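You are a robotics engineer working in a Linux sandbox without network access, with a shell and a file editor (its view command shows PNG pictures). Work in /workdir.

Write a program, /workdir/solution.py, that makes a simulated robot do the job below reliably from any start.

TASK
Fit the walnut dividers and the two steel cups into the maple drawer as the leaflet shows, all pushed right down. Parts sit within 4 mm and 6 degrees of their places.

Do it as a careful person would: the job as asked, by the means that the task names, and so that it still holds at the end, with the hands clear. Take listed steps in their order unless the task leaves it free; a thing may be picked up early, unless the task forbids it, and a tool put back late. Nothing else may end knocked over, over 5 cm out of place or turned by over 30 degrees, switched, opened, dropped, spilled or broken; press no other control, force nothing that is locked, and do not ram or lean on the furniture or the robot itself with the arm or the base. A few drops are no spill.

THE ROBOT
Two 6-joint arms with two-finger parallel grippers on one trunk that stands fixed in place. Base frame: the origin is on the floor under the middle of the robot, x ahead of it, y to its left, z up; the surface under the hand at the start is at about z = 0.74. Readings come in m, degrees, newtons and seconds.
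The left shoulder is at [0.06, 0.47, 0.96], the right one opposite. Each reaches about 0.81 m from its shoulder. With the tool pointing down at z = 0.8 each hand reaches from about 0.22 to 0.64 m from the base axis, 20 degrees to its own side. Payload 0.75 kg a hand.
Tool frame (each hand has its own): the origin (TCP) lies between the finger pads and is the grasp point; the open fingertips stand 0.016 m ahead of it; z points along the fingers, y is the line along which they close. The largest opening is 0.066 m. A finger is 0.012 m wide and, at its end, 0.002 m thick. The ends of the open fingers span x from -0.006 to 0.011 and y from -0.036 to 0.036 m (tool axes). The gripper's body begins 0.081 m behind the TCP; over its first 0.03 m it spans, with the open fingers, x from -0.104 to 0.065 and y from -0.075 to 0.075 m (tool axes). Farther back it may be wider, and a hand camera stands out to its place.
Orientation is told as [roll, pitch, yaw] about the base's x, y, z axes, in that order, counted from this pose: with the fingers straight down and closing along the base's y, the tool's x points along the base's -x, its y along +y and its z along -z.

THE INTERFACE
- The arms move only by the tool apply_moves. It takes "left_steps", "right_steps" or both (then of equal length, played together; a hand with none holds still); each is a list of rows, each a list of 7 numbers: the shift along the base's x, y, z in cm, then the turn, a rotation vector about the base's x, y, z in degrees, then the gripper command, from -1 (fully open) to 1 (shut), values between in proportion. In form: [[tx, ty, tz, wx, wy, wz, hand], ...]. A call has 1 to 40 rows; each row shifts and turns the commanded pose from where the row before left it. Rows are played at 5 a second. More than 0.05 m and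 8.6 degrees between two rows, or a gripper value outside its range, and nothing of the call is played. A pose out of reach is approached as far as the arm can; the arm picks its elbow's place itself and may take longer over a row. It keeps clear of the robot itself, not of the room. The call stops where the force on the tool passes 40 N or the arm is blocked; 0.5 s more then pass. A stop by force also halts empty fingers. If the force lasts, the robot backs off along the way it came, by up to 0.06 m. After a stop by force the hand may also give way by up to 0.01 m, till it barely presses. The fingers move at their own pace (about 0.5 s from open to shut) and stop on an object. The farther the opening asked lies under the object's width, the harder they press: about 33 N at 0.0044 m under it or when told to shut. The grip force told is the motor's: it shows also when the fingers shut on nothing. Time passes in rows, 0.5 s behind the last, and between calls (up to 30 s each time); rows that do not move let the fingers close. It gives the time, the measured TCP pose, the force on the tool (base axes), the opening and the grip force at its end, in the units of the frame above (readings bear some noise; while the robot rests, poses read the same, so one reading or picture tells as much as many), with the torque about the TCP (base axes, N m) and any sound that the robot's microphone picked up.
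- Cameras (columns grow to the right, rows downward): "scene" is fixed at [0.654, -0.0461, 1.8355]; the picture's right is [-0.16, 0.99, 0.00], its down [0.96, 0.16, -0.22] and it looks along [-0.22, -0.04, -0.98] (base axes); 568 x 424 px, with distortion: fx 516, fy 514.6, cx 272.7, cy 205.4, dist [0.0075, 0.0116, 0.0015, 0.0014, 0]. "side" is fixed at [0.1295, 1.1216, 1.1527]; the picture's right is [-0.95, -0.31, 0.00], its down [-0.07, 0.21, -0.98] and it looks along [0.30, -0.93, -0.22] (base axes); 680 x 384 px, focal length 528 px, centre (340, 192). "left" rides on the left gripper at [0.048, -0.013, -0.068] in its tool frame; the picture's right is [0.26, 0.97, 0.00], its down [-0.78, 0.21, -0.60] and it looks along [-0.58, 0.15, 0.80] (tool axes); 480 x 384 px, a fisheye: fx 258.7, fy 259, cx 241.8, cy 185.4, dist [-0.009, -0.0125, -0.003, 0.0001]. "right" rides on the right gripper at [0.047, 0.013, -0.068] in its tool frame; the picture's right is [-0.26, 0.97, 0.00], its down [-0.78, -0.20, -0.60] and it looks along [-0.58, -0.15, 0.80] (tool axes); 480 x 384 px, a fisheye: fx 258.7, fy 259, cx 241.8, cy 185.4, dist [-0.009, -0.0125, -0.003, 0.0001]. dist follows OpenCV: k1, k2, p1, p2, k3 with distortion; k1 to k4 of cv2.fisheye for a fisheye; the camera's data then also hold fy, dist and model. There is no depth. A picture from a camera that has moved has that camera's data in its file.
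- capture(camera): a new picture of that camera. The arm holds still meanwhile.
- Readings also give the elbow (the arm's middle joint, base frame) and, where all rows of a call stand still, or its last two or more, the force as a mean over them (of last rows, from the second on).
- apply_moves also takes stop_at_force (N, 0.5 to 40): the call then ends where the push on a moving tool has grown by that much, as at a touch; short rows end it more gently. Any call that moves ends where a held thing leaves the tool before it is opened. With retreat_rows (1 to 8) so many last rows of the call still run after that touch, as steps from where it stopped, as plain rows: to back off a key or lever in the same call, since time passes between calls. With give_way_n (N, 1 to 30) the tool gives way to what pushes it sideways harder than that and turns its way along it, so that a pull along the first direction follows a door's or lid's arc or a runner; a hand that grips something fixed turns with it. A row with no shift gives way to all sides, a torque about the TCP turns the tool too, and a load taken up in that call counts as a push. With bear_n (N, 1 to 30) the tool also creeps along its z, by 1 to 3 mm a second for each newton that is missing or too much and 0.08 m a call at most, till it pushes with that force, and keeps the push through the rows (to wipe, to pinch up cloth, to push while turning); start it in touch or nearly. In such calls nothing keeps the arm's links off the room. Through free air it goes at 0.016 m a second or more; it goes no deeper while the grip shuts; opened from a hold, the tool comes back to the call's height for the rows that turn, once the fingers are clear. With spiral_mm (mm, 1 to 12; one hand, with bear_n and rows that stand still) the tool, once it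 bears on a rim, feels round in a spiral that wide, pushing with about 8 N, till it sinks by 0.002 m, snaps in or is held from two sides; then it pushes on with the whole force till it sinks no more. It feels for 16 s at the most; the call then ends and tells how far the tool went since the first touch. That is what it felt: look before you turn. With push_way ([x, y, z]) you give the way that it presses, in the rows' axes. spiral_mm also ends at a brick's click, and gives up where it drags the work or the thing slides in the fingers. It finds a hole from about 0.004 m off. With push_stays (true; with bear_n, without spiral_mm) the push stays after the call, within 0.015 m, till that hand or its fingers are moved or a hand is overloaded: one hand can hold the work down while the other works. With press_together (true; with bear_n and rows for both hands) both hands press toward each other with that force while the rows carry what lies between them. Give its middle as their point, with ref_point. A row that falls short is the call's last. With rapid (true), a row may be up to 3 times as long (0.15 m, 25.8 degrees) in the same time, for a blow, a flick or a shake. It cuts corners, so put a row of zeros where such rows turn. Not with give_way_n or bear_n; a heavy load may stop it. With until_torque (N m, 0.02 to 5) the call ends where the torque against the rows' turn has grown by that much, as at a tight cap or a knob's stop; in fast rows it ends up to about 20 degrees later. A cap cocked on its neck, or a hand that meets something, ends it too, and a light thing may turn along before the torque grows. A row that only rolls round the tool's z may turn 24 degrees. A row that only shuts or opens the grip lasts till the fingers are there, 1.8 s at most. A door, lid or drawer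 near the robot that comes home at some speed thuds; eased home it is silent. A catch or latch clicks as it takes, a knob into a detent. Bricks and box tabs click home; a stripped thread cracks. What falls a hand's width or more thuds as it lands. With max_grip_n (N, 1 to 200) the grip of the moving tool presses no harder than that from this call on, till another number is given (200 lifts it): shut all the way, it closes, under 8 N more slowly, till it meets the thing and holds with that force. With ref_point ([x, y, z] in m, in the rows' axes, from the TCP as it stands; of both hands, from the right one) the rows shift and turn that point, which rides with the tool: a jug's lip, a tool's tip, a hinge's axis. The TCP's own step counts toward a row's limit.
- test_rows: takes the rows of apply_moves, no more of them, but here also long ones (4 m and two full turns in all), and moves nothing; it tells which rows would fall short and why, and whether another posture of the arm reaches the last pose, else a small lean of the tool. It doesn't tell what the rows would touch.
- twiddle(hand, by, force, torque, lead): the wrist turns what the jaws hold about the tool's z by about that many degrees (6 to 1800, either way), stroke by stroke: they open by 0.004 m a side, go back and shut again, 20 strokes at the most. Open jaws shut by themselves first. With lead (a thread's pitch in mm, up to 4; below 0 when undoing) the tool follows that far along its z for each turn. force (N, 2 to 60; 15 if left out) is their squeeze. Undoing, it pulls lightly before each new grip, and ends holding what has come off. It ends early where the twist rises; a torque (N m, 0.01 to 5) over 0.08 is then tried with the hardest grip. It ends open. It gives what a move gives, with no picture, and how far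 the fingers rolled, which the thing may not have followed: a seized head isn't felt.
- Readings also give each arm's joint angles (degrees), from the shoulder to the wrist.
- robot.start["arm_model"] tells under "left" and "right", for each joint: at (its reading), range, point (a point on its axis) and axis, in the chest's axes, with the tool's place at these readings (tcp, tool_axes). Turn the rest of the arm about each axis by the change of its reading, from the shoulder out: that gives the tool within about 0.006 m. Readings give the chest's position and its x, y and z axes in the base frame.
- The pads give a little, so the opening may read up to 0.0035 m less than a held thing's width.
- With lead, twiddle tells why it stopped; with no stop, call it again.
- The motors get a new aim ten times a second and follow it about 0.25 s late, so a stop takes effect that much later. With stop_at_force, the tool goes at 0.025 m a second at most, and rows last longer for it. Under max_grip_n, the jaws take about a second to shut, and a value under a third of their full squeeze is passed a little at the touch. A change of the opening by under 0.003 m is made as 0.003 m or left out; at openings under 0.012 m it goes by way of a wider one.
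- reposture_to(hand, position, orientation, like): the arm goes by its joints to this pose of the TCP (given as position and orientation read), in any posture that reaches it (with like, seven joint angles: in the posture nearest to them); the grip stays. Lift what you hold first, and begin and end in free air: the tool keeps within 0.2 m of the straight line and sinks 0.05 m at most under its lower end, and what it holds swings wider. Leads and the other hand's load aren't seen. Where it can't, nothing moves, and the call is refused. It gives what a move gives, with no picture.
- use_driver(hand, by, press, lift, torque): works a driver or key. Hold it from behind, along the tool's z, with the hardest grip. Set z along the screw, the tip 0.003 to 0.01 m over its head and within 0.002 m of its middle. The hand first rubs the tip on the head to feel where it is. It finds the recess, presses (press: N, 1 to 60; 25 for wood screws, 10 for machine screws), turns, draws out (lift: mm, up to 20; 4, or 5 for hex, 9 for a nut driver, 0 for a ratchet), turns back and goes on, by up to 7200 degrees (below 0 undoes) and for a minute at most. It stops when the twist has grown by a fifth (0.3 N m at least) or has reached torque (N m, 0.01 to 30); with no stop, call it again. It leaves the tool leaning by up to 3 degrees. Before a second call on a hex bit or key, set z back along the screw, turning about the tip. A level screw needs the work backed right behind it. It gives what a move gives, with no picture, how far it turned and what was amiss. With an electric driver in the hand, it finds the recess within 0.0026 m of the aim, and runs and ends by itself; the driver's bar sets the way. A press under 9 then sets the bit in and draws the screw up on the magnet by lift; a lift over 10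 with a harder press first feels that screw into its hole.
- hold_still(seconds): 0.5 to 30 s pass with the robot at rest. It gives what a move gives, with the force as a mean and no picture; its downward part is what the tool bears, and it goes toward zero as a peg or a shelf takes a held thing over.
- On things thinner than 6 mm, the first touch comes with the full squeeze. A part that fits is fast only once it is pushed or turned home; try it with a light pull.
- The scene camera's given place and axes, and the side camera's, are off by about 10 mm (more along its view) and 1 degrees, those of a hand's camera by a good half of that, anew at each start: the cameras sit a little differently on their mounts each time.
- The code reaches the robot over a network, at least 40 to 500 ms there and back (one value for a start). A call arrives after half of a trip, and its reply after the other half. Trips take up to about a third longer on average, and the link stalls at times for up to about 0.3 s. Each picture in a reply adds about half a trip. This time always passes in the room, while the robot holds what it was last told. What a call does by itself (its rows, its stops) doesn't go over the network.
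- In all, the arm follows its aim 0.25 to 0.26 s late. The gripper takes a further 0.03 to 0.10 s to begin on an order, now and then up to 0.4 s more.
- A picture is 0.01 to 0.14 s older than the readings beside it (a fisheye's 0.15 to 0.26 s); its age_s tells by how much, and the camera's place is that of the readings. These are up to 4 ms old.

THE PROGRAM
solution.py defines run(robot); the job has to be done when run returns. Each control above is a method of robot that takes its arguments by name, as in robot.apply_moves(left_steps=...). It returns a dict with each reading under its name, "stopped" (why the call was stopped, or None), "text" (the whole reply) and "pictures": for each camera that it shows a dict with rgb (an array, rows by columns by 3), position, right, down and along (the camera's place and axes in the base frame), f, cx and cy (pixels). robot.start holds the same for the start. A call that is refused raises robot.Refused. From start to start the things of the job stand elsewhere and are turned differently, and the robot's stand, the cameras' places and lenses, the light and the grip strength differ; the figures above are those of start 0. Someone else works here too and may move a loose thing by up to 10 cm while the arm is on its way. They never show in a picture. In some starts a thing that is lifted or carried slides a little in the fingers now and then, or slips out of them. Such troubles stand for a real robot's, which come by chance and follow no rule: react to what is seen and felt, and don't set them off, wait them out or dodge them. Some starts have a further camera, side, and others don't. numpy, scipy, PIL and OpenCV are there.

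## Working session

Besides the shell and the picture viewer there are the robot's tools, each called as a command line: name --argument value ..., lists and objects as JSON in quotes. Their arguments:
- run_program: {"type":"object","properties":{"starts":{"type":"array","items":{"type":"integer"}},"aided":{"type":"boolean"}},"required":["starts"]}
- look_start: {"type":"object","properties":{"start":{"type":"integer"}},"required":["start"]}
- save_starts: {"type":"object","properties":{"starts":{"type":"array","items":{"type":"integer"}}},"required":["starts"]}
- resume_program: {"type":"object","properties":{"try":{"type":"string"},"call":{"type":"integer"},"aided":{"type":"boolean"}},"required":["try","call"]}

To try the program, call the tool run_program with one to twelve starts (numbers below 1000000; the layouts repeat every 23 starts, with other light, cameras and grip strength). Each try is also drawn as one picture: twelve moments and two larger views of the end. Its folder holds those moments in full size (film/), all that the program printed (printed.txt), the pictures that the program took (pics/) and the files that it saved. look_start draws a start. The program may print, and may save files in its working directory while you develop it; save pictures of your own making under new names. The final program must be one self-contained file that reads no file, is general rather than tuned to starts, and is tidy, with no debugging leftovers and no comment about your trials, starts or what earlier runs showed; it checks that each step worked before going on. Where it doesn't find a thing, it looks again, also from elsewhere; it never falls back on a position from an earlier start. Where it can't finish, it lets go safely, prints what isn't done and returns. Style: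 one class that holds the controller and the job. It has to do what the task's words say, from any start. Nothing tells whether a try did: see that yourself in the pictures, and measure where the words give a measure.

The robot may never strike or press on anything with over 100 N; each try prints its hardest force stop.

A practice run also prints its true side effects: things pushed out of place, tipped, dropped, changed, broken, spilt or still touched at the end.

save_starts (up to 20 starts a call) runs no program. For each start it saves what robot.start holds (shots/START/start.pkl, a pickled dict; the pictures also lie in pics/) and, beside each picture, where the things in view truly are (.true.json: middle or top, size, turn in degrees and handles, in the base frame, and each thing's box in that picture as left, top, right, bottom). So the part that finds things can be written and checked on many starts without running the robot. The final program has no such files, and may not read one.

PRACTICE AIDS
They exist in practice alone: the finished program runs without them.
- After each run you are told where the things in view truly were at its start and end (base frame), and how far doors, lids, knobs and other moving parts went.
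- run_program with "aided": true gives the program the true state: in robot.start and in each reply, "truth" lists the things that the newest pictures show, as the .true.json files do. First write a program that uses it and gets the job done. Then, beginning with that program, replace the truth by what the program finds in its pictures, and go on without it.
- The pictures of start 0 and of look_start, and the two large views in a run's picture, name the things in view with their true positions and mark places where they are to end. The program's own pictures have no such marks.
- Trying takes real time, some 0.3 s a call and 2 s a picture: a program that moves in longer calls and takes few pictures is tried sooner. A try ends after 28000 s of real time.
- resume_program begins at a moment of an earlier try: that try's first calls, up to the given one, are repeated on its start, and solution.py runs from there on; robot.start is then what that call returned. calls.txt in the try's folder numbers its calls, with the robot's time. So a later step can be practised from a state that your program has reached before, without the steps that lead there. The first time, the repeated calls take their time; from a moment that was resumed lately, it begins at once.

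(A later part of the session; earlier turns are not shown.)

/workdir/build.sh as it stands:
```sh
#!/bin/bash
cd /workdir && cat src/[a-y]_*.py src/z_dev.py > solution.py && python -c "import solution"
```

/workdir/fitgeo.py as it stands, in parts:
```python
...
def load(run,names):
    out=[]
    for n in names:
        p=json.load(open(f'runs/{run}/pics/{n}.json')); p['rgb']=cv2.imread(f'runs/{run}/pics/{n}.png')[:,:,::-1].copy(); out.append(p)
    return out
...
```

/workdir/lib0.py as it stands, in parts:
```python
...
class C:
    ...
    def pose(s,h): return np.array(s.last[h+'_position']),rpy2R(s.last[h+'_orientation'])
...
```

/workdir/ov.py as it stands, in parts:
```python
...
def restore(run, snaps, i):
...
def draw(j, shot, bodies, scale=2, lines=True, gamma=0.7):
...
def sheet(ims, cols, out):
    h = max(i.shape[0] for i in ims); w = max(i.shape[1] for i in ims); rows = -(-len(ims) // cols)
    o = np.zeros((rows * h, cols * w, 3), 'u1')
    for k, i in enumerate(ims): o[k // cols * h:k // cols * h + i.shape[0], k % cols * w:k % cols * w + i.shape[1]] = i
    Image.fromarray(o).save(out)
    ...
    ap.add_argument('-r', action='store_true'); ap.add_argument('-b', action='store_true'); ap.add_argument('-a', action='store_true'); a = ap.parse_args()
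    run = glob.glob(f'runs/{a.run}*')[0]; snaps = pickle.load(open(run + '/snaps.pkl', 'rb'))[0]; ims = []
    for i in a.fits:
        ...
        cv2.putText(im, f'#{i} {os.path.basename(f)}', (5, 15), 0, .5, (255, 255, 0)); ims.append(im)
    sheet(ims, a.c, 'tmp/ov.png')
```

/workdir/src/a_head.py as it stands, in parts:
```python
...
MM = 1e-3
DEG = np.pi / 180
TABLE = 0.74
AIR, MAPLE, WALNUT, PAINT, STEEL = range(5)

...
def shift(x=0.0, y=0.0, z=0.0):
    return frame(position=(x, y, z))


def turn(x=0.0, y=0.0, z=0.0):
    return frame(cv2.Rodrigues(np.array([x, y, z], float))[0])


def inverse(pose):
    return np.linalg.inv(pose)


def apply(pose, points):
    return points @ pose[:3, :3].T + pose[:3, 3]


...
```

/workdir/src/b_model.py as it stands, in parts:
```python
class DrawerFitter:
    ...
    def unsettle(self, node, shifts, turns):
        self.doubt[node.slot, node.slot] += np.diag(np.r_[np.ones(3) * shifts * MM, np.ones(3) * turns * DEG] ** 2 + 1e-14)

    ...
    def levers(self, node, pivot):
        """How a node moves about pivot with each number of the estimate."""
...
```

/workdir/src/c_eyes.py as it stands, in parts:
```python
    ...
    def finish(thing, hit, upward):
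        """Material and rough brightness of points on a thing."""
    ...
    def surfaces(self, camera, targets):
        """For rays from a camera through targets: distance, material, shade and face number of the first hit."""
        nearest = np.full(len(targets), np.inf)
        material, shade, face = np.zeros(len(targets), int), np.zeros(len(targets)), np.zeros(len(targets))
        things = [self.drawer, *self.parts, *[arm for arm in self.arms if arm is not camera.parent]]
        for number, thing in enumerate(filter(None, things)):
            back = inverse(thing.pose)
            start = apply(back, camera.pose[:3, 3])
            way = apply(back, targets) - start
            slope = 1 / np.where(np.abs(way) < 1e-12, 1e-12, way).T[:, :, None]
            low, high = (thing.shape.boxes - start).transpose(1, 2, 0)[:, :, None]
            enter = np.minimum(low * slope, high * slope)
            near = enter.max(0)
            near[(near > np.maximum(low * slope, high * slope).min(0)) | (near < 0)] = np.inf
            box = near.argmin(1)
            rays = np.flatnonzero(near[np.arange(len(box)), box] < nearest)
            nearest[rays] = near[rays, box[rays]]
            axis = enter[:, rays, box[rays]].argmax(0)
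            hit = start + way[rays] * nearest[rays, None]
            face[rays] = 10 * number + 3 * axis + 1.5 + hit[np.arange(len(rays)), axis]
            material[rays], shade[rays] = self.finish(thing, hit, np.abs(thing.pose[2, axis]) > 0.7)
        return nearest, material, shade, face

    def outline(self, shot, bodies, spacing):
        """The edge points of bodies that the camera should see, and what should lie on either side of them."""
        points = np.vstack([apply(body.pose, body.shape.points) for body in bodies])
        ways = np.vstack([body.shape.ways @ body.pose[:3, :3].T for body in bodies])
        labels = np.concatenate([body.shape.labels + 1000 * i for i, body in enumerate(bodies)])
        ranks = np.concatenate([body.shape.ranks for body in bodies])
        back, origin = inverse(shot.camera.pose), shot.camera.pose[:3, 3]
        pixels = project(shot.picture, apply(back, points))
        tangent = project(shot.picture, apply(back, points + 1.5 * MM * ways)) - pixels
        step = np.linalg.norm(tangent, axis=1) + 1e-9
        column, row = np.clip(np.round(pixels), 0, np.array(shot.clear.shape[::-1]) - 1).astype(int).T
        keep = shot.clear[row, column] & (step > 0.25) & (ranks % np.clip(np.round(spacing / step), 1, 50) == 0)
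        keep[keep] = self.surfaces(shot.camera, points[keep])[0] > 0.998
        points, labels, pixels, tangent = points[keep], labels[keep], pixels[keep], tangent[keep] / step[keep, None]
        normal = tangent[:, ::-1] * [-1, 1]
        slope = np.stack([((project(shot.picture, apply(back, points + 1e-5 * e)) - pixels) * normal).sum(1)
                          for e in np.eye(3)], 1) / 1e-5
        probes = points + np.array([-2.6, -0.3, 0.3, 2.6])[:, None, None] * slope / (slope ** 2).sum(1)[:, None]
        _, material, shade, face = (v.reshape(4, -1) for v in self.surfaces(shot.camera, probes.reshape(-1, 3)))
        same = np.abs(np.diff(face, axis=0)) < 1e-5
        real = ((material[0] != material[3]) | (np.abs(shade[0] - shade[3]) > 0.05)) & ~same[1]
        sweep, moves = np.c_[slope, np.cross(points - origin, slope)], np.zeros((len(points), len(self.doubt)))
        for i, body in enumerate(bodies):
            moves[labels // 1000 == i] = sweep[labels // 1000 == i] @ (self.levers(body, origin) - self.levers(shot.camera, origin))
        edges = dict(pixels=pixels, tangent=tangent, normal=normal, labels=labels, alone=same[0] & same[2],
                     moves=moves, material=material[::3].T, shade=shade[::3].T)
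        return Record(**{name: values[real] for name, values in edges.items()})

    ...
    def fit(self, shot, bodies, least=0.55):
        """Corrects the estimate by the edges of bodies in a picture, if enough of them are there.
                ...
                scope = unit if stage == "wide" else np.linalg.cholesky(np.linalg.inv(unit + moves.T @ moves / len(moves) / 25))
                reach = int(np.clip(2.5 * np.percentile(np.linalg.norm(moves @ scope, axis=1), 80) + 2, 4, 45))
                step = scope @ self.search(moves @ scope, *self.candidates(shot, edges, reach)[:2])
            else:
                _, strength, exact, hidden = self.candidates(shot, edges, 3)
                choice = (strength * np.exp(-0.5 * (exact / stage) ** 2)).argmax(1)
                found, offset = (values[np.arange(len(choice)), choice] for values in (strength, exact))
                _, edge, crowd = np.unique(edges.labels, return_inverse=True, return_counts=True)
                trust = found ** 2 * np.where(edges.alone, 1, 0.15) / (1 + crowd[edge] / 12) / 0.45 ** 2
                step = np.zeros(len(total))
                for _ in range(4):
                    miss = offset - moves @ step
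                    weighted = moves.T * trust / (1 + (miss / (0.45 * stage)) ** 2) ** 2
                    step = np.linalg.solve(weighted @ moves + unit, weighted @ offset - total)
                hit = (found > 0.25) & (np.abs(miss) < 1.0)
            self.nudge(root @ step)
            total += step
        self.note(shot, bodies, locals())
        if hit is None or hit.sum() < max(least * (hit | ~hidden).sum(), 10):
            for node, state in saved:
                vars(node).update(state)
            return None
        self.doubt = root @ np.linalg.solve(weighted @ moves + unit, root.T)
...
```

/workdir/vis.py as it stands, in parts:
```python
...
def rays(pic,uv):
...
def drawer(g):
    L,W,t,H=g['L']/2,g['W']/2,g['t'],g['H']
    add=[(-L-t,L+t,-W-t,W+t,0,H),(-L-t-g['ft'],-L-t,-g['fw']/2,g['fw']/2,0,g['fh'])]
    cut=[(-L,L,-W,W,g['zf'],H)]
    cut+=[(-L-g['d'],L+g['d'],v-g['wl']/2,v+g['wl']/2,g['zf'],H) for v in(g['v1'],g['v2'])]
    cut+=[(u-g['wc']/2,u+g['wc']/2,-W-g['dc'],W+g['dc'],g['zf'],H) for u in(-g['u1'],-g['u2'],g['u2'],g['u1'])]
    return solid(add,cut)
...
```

View /workdir/tmp/z.png

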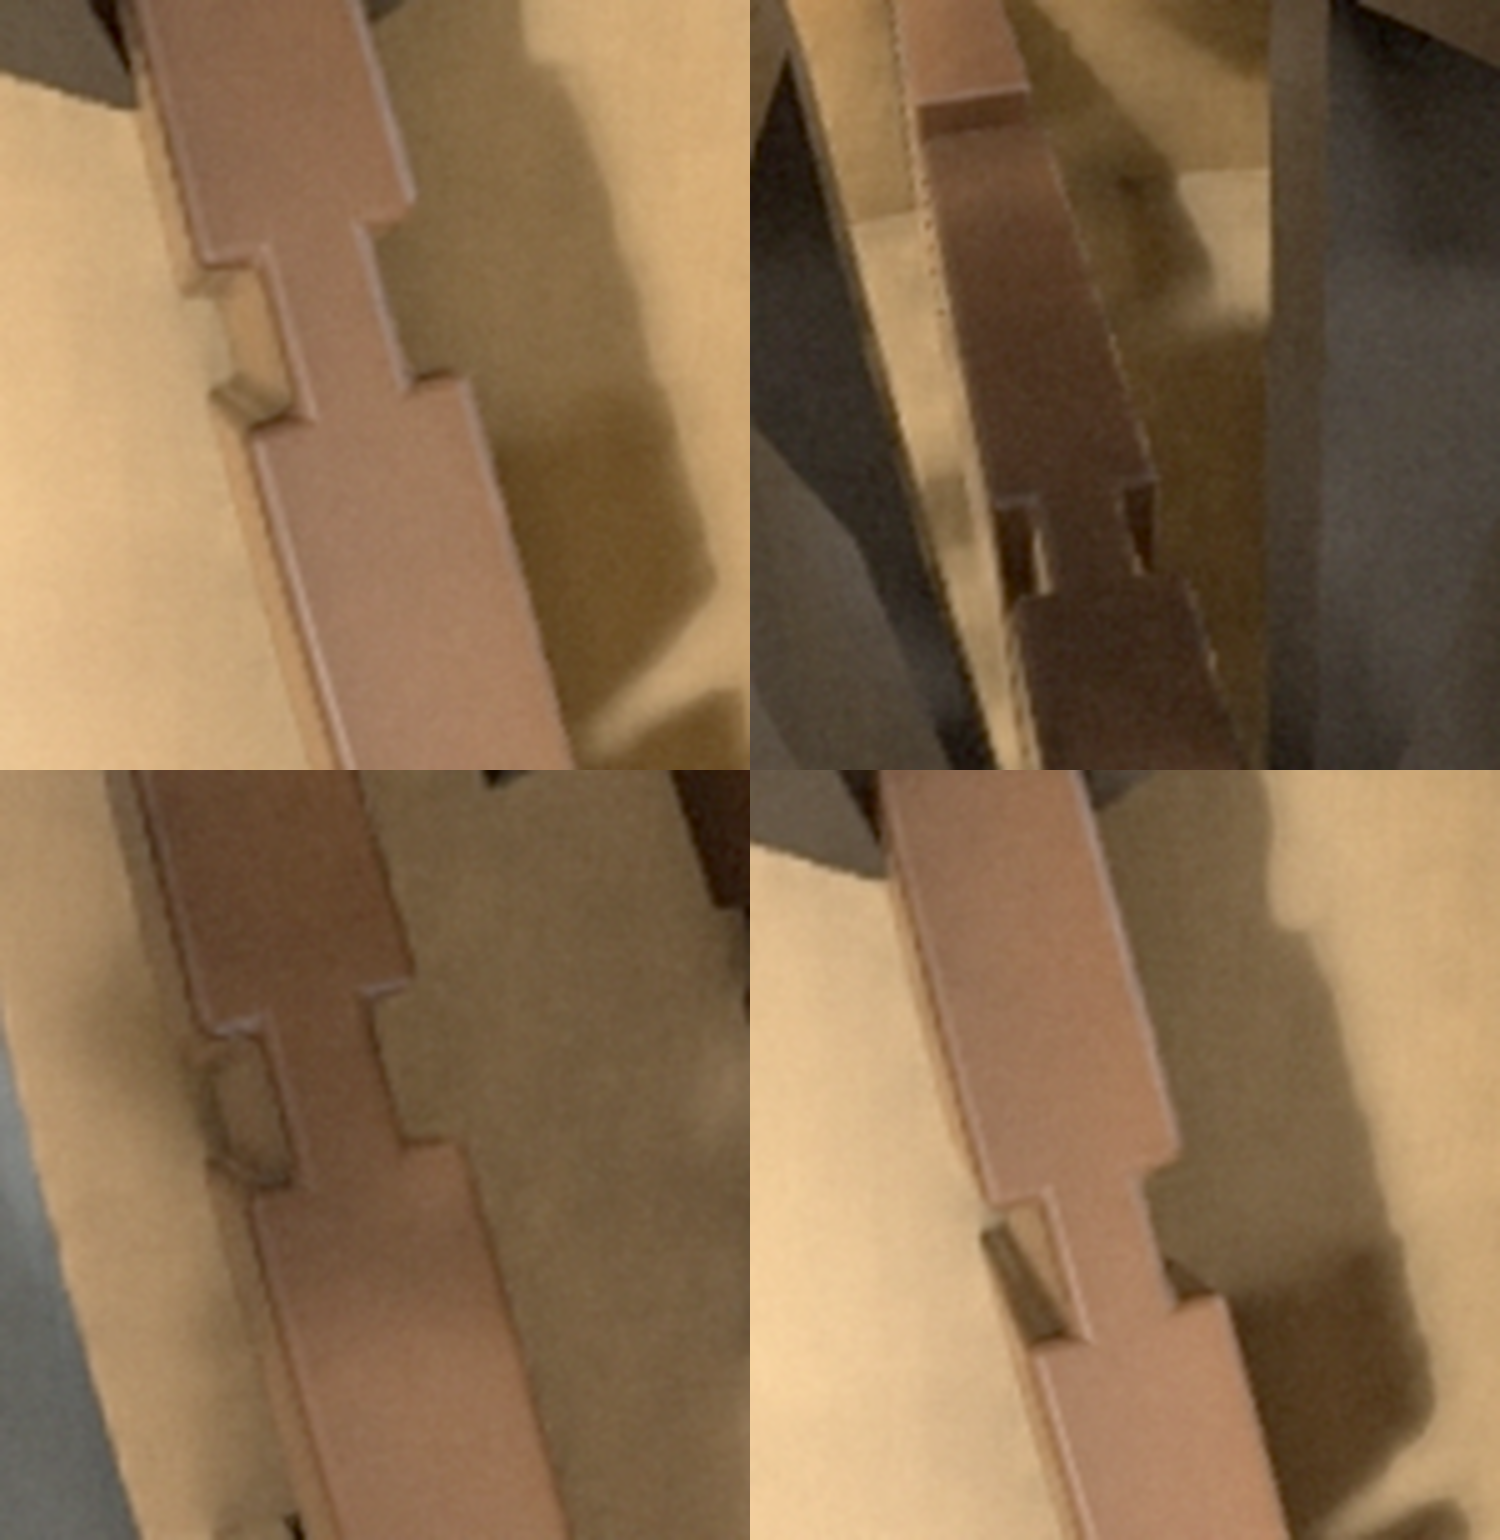

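```bash
cd /workdir; python - <<'EOF'
import re
p='src/c_eyes.py'; s=open(p).read()
s=s.replace("""            material[rays], shade[rays] = self.finish(thing, hit, np.abs(thing.pose[2, axis]) > 0.7)
""","""            material[rays], shade[rays] = self.finish(thing, hit, np.abs(thing.pose[2, axis]) > 0.7)
            mirroring = rays[np.abs(way[rays, axis]) < 0.13 * np.linalg.norm(way[rays], axis=1)]
            material[mirroring], shade[mirroring] = AIR, 0
""")
open(p,'w').write(s)
EOF
./build.sh; cat > t1.py <<'EOF'
from ov import *
S.VERBOSE=False
run='runs/008_start8'; snaps=pickle.load(open(run+'/snaps.pkl','rb'))[0]
for i in [10,12,14,18,22,26,28,34,36,40,44,48,52,54,56,58,60,62,64,66,68,70,74,76,78,84,88,90,94,96,100,108]:
    j,shot,b,f=restore(run,snaps,i); part=b[0]
    j.unsettle(part,(2,.2,2),(.5,2,.3))
    r=j.fit(shot,b,0)
    place=shift(0,(-49.4 if i<30 else 18.8)*MM,35*MM)
    rel=inverse(j.drawer.pose@place)@part.pose
    if rel[0,0]<0: rel=rel@turn(z=np.pi)
    ends=np.array([[-.154,0,-.025],[.154,0,-.025]])
    o=(apply(rel,ends)-ends)/MM
    L=j.levers(part,part.pose[:3,3])-j.levers(j.drawer,part.pose[:3,3]); sd=np.sqrt(np.diag(np.kron(np.eye(2),part.pose[:3,:3].T)@L@j.doubt@L.T@np.kron(np.eye(2),part.pose[:3,:3])))/np.repeat([MM,DEG],3)
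    print(i,j.last_note,o[0],o[1],'roll %.1f'%np.degrees(rel[2,1]),'sd',np.round(sd,2).tolist())
EOF
python t1.py;  python ov.py 008 28 52 62 66 -a -s 1.5 >/dev/null
```

```text
10 168/240 [  0.9  -1.8 101.9] [  0.7   0.6 112.4] roll -0.2 sd [0.35, 0.47, 0.45, 0.21, 0.19, 0.08]
12 188/249 [ 1.5 -0.  75.7] [ 1.5  1.6 79.8] roll 0.1 sd [0.31, 0.35, 0.44, 0.21, 0.17, 0.07]
14 178/245 [-0.3 -0.7 68.2] [-0.3 -1.4 68.3] roll -0.1 sd [0.3, 0.32, 0.43, 0.2, 0.17, 0.07]
18 181/244 [-0.7  0.8 57.7] [-0.7  1.2 57.1] roll 0.3 sd [0.3, 0.32, 0.42, 0.19, 0.16, 0.07]
22 175/241 [-1.3  0.5 35. ] [-1.3  1.3 34.2] roll 0.3 sd [0.3, 0.32, 0.42, 0.19, 0.16, 0.08]
26 185/257 [-0.3  1.4 10.9] [-0.3  0.1  9.6] roll 0.5 sd [0.32, 0.34, 0.44, 0.2, 0.18, 0.1]
28 133/193 [-0.4  1.6  0. ] [-0.4  0.4 -1.9] roll 0.6 sd [0.34, 0.38, 0.45, 0.38, 0.19, 0.11]
34 187/259 [ -2.    2.8 101.2] [ -2.   -0.3 105.8] roll 0.2 sd [0.31, 0.4, 0.44, 0.2, 0.17, 0.07]
36 180/261 [ 2.5 -3.8 67.5] [ 2.3 -0.5 76.9] roll -0.3 sd [0.29, 0.33, 0.42, 0.18, 0.16, 0.07]
40 177/260 [ 0.9 -0.1 64.8] [ 0.8 -0.4 71.2] roll -0.2 sd [0.28, 0.32, 0.41, 0.17, 0.14, 0.07]
44 184/260 [-0.4  0.4 44.6] [-0.4  0.7 49.7] roll 0.7 sd [0.28, 0.31, 0.41, 0.17, 0.14, 0.07]
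48 156/245 [ 0.7  0.2 30.7] [ 0.7 -0.5 31.7] roll 0.2 sd [0.29, 0.31, 0.56, 0.2, 0.35, 0.09]
52 177/260 [-1.4  0.6 24. ] [-1.5 -0.1 17.3] roll 0.3 sd [0.29, 0.31, 0.53, 0.18, 0.3, 0.08]
54 174/254 [ 0.3  0.3 20.9] [ 0.2 -0.4 14.8] roll 0.0 sd [0.29, 0.31, 0.5, 0.18, 0.27, 0.08]
56 167/244 [ 0.3  1.5 18.5] [ 0.1 -1.4  9. ] roll 0.3 sd [0.29, 0.34, 0.59, 0.24, 0.33, 0.09]
58 203/257 [-1.9  1.7 15.2] [-2.2 -1.2  2.4] roll 0.3 sd [0.3, 0.33, 0.52, 0.12, 0.25, 0.06]
60 188/246 [0.1 1.7 9.9] [-0.2 -1.1 -2.4] roll 0.3 sd [0.29, 0.35, 0.6, 0.21, 0.33, 0.07]
62 165/229 [0.3 1.  6.1] [ 0.1 -0.8 -4.1] roll 0.4 sd [0.29, 0.36, 0.53, 0.24, 0.24, 0.09]
64 167/226 [-0.2  0.4  0.6] [-0.3 -0.6 -2.1] roll 0.7 sd [0.29, 0.36, 0.52, 0.22, 0.23, 0.08]
66 180/239 [-0.8  1.2  8.2] [-1.1 -1.2 -4.1] roll -0.2 sd [0.3, 0.37, 0.56, 0.21, 0.25, 0.07]
68 156/240 [ 0.8 -1.3 67.4] [ 0.8 -0.  67.3] roll -0.0 sd [0.3, 0.31, 0.48, 0.19, 0.22, 0.07]
70 192/240 [ 0.3 -1.6 66. ] [ 0.2  1.1 73.2] roll 0.7 sd [0.29, 0.31, 0.44, 0.17, 0.15, 0.07]
74 160/249 [ 1.9 -0.4 59. ] [ 1.9 -0.3 60.2] roll -0.6 sd [0.29, 0.3, 0.48, 0.18, 0.22, 0.07]
76 148/180 [ 2.9 -0.2 52.5] [ 2.7  1.5 62.1] roll 0.2 sd [0.29, 0.32, 0.41, 0.31, 0.15, 0.06]
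78 148/240 [ 0.5 -0.2 46.6] [ 0.5 -0.8 51.9] roll -0.1 sd [0.29, 0.3, 0.48, 0.18, 0.23, 0.07]
84 200/258 [-1.7  1.7 22.4] [-1.8 -1.  15.6] roll 0.1 sd [0.3, 0.32, 0.5, 0.11, 0.22, 0.06]
88 163/238 [-1.1  0.6  0.7] [-1.1  0.1  0.2] roll 0.8 sd [0.3, 0.37, 0.55, 0.2, 0.25, 0.08]
90 137/183 [ 0.2  0.3 -0.8] [ 0.2  0.  -1.2] roll 0.8 sd [0.32, 0.39, 0.49, 0.37, 0.16, 0.07]
94 116/176 [-0.   0.5  0.2] [-0.  -0.2 -1.7] roll 0.4 sd [0.35, 0.38, 0.51, 0.38, 0.19, 0.08]
96 181/220 [ 2.  -0.2 68.1] [ 2.   1.2 70.1] roll 0.6 sd [0.31, 0.31, 0.47, 0.18, 0.2, 0.07]
100 184/228 [ 0.8 -1.  58.8] [ 0.7  0.3 65.3] roll 0.6 sd [0.3, 0.3, 0.42, 0.14, 0.13, 0.07]
108 172/218 [-1.4 -0.4 61.2] [-1.6  0.8 50.4] roll 0.3 sd [0.3, 0.3, 0.42, 0.16, 0.16, 0.07]
```

```bash
cd /workdir; cat > t2.py <<'EOF'
from ov import *
S.VERBOSE=False
run='runs/008_start8'; snaps=pickle.load(open(run+'/snaps.pkl','rb'))[0]
ims=[]
for i,wide in [(64,0),(64,1),(66,0),(66,1),(88,0),(88,1)]:
    j,shot,b,f=restore(run,snaps,i); part=b[0]
    if wide: j.unsettle(part,(2,.2,2),(.5,2,.3))
    r=j.fit(shot,b,0)
    rel=inverse(j.drawer.pose@shift(0,.0188,35*MM))@part.pose
    if rel[0,0]<0: rel=rel@turn(z=np.pi)
    ends=np.array([[-.154,0,-.025],[.154,0,-.025]]); o=(apply(rel,ends)-ends)/MM
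    im=draw(j,shot,b,3.6)[:, 560:1080].copy()
    cv2.putText(im,f'{i} {j.last_note} {o[0,2]:.1f} {o[1,2]:.1f}',(250,20),0,.6,(255,255,0),2); ims.append(im[:,:400] if 0 else im)
sheet([cv2.resize(i,None,fx=.66,fy=.66,interpolation=cv2.INTER_AREA) if 0 else i for i in ims[:4]],4,'tmp/ov.png')
EOF
python t2.py
```

```text
(no output)
```

View /workdir/tmp/ov.png

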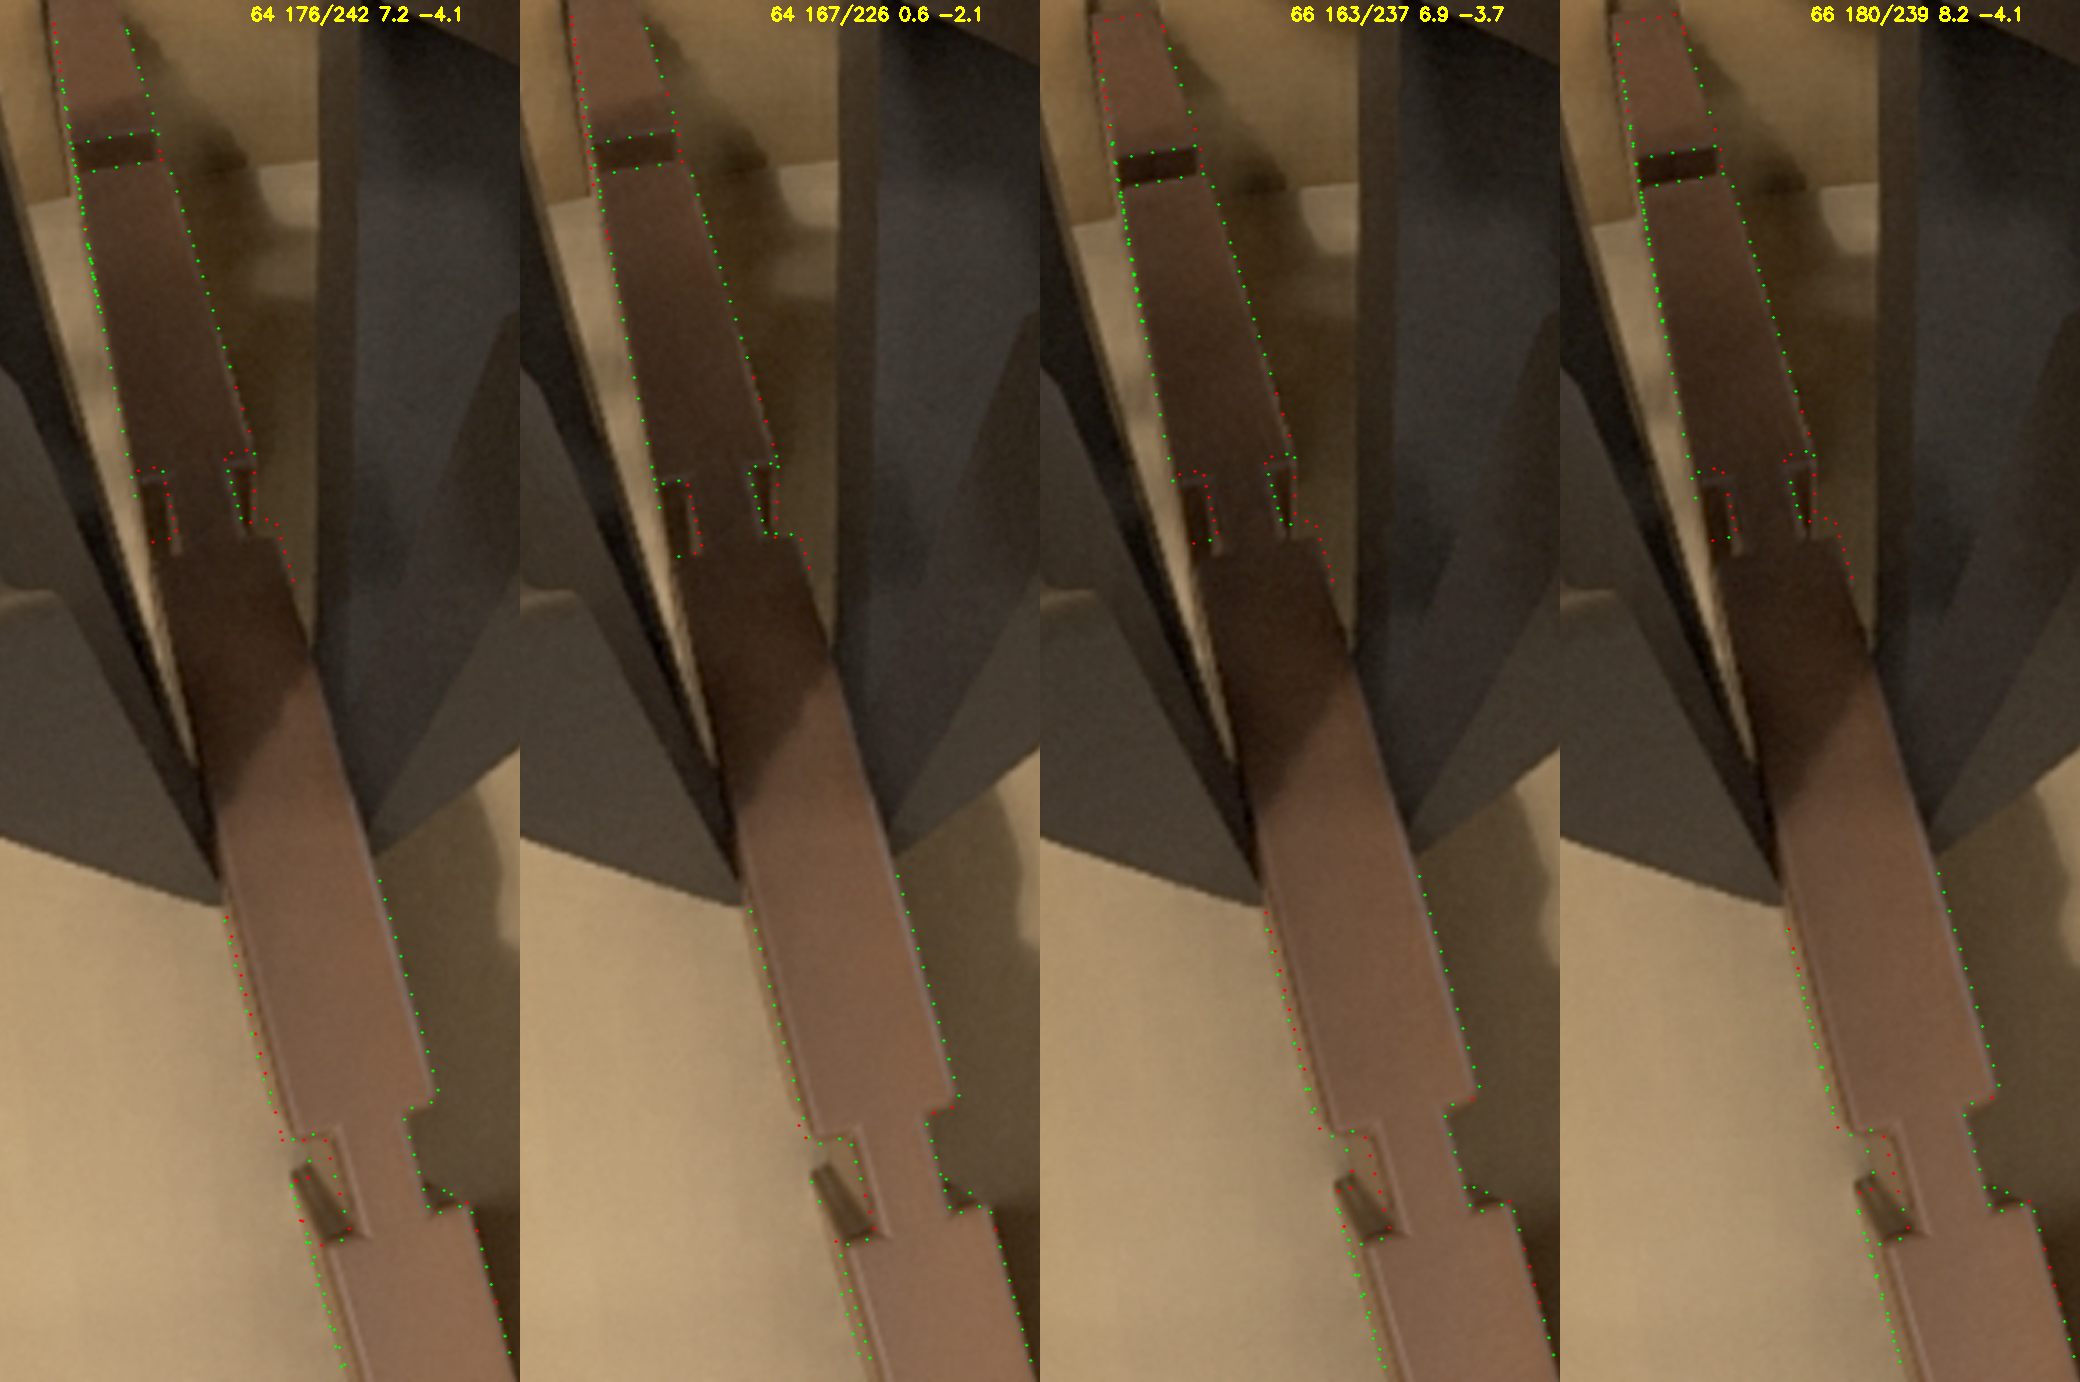

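```bash
cd /workdir; python - <<'EOF'
p='src/a_head.py'; s=open(p).read()
s=s.replace("AIR, MAPLE, WALNUT, PAINT, STEEL = range(5)","AIR, MAPLE, WALNUT, PAINT, STEEL, MIRROR = range(6)")
open(p,'w').write(s)
p='src/c_eyes.py'; s=open(p).read()
s=s.replace("""            mirroring = rays[np.abs(way[rays, axis]) < 0.13 * np.linalg.norm(way[rays], axis=1)]
            material[mirroring], shade[mirroring] = AIR, 0
""","""            grazing = np.abs(way[rays, axis]) < 0.17 * np.linalg.norm(way[rays], axis=1)
            material[rays[grazing & (material[rays] == WALNUT)]] = MIRROR
""")
s=s.replace("""& ~same[1]
""","""& ~same[1]
        real &= (material != MIRROR).all(0)
""")
s=s.replace("""moves=moves, material=""","""scale=np.linalg.norm(slope, axis=1), moves=moves, material=""")
s=s.replace("""                trust = found ** 2 * np.where(edges.alone, 1, 0.15) / (1 + crowd[edge] / 12) / 0.45 ** 2
""","""                bevel = np.hypot(0.12, 0.15 * MM * edges.scale)
                trust = found ** 2 * np.where(edges.alone, 1, 0.15) / (0.45 ** 2 + crowd[edge] * bevel ** 2)
""")
s=s.replace("""(1 + (miss / (0.45 * stage)) ** 2) ** 2""","""(1 + (miss / (0.35 + bevel) / stage) ** 2) ** 2""")
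s=s.replace("""(np.abs(miss) < 1.0)""","""(np.abs(miss) < 0.8 + 1.5 * bevel)""")
open(p,'w').write(s)
EOF
./build.sh; python t1.py
```

```text
10 72/85 [  1.3  -1.5 101.5] [  1.1   0.8 112. ] roll 0.2 sd [0.43, 0.55, 0.58, 0.58, 0.3, 0.12]
12 76/84 [ 1.1  0.3 76.7] [ 1.1  1.7 79.5] roll 0.2 sd [1.08, 0.47, 1.26, 0.59, 0.5, 0.17]
14 74/85 [-0.5 -0.7 68.5] [-0.5 -1.4 68.2] roll -0.1 sd [0.86, 0.37, 1.01, 0.44, 0.4, 0.14]
18 79/87 [-0.7  0.9 57.8] [-0.7  1.2 57.1] roll 0.3 sd [0.87, 0.37, 1.01, 0.43, 0.4, 0.13]
22 83/88 [-1.3  0.7 34.9] [-1.3  1.2 34.2] roll 0.3 sd [0.88, 0.37, 1.02, 0.44, 0.4, 0.13]
26 70/88 [-0.6  1.4 11.3] [-0.6  0.5  9.7] roll 0.5 sd [0.95, 0.38, 1.08, 0.44, 0.42, 0.16]
28 58/86 [-1.2  1.5  0.9] [-1.2  0.5 -1.5] roll 0.5 sd [1.02, 0.4, 1.14, 0.46, 0.44, 0.18]
34 102/117 [ -2.4   3.9 106.8] [ -2.4  -0.7 103.6] roll 0.2 sd [0.33, 0.45, 0.76, 0.53, 0.53, 0.14]
36 111/117 [ 2.5 -3.5 67.6] [ 2.4 -0.4 76.9] roll -0.1 sd [0.3, 0.36, 0.47, 0.42, 0.25, 0.1]
40 112/116 [ 0.9  0.1 64.9] [ 0.8 -0.4 71.2] roll -0.2 sd [0.29, 0.35, 0.45, 0.4, 0.22, 0.09]
44 107/119 [-0.4  0.6 44.6] [-0.4  0.4 49.8] roll 0.6 sd [0.29, 0.34, 0.45, 0.38, 0.22, 0.11]
48 102/119 [ 0.5  0.3 33.3] [ 0.5 -1.  30.7] roll -0.1 sd [0.3, 0.33, 0.74, 0.33, 0.52, 0.13]
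52 116/135 [-1.5  0.7 24.9] [-1.6 -0.3 17. ] roll 0.3 sd [0.3, 0.33, 0.61, 0.3, 0.4, 0.1]
54 101/123 [ 0.3  0.3 20.7] [ 0.2 -0.4 14.9] roll 0.1 sd [0.31, 0.33, 0.76, 0.32, 0.53, 0.11]
56 91/111 [ 0.4  0.4 16.2] [ 0.3 -0.3  9.9] roll 0.3 sd [0.31, 0.36, 0.68, 0.38, 0.43, 0.13]
58 94/111 [-1.8  0.7 11.8] [-1.9  0.6  3.7] roll 0.8 sd [0.31, 0.37, 0.75, 0.41, 0.5, 0.13]
60 95/112 [0.4 0.5 5.5] [ 0.3  0.8 -0.8] roll 0.7 sd [0.31, 0.39, 0.63, 0.42, 0.38, 0.13]
62 94/115 [0.3 0.3 6.1] [ 0.1  0.3 -4. ] roll 0.4 sd [0.31, 0.39, 0.66, 0.42, 0.38, 0.13]
64 83/114 [-0.7  0.3  5.3] [-0.8 -0.5 -3.5] roll 0.2 sd [0.32, 0.39, 0.77, 0.43, 0.47, 0.14]
66 73/108 [-0.6  0.9  6.3] [-0.8 -0.6 -3.5] roll 0.1 sd [0.47, 0.41, 0.88, 0.43, 0.46, 0.15]
68 89/106 [ 0.9 -1.6 66.8] [ 0.9 -0.1 67.5] roll -0.1 sd [0.37, 0.35, 0.73, 0.4, 0.41, 0.1]
70 97/103 [ 0.5 -1.7 65.6] [ 0.4  0.9 73.2] roll 0.6 sd [0.34, 0.34, 0.52, 0.39, 0.2, 0.08]
74 91/101 [ 2.9 -0.6 53.4] [ 2.8  0.3 61.8] roll 0.0 sd [0.34, 0.34, 0.55, 0.39, 0.29, 0.09]
76 98/111 [ 3.   0.1 52.6] [ 2.8  1.3 61.9] roll 0.2 sd [0.33, 0.34, 0.54, 0.39, 0.27, 0.1]
78 99/107 [ 1.4 -0.5 41.6] [ 1.2 -0.4 53.4] roll 0.3 sd [0.31, 0.34, 0.5, 0.4, 0.26, 0.09]
84 78/105 [-1.   0.8 17.7] [-1.   0.6 16.9] roll 0.7 sd [0.4, 0.36, 0.77, 0.41, 0.42, 0.12]
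88 79/100 [-1.3 -0.3  2.8] [-1.3  1.5 -0.6] roll 0.7 sd [0.41, 0.4, 0.8, 0.43, 0.42, 0.12]
90 110/138 [-0.4  1.1  8.2] [-0.6 -1.  -4.4] roll 0.1 sd [0.56, 0.39, 0.92, 0.34, 0.48, 0.11]
94 68/98 [-0.5  0.6  0.8] [-0.5 -0.2 -1.2] roll 0.3 sd [0.76, 0.39, 0.91, 0.42, 0.32, 0.13]
96 90/97 [ 0.4 -0.3 70. ] [ 0.4  0.8 70.9] roll -0.0 sd [0.86, 0.35, 0.96, 0.41, 0.3, 0.09]
100 81/94 [ 0.6 -0.9 59.1] [ 0.5  0.  65.4] roll 0.3 sd [0.34, 0.33, 0.49, 0.39, 0.18, 0.09]
108 87/97 [-1.4 -0.4 61. ] [-1.6  0.5 50.7] roll 0.1 sd [0.31, 0.33, 0.44, 0.39, 0.17, 0.09]
```

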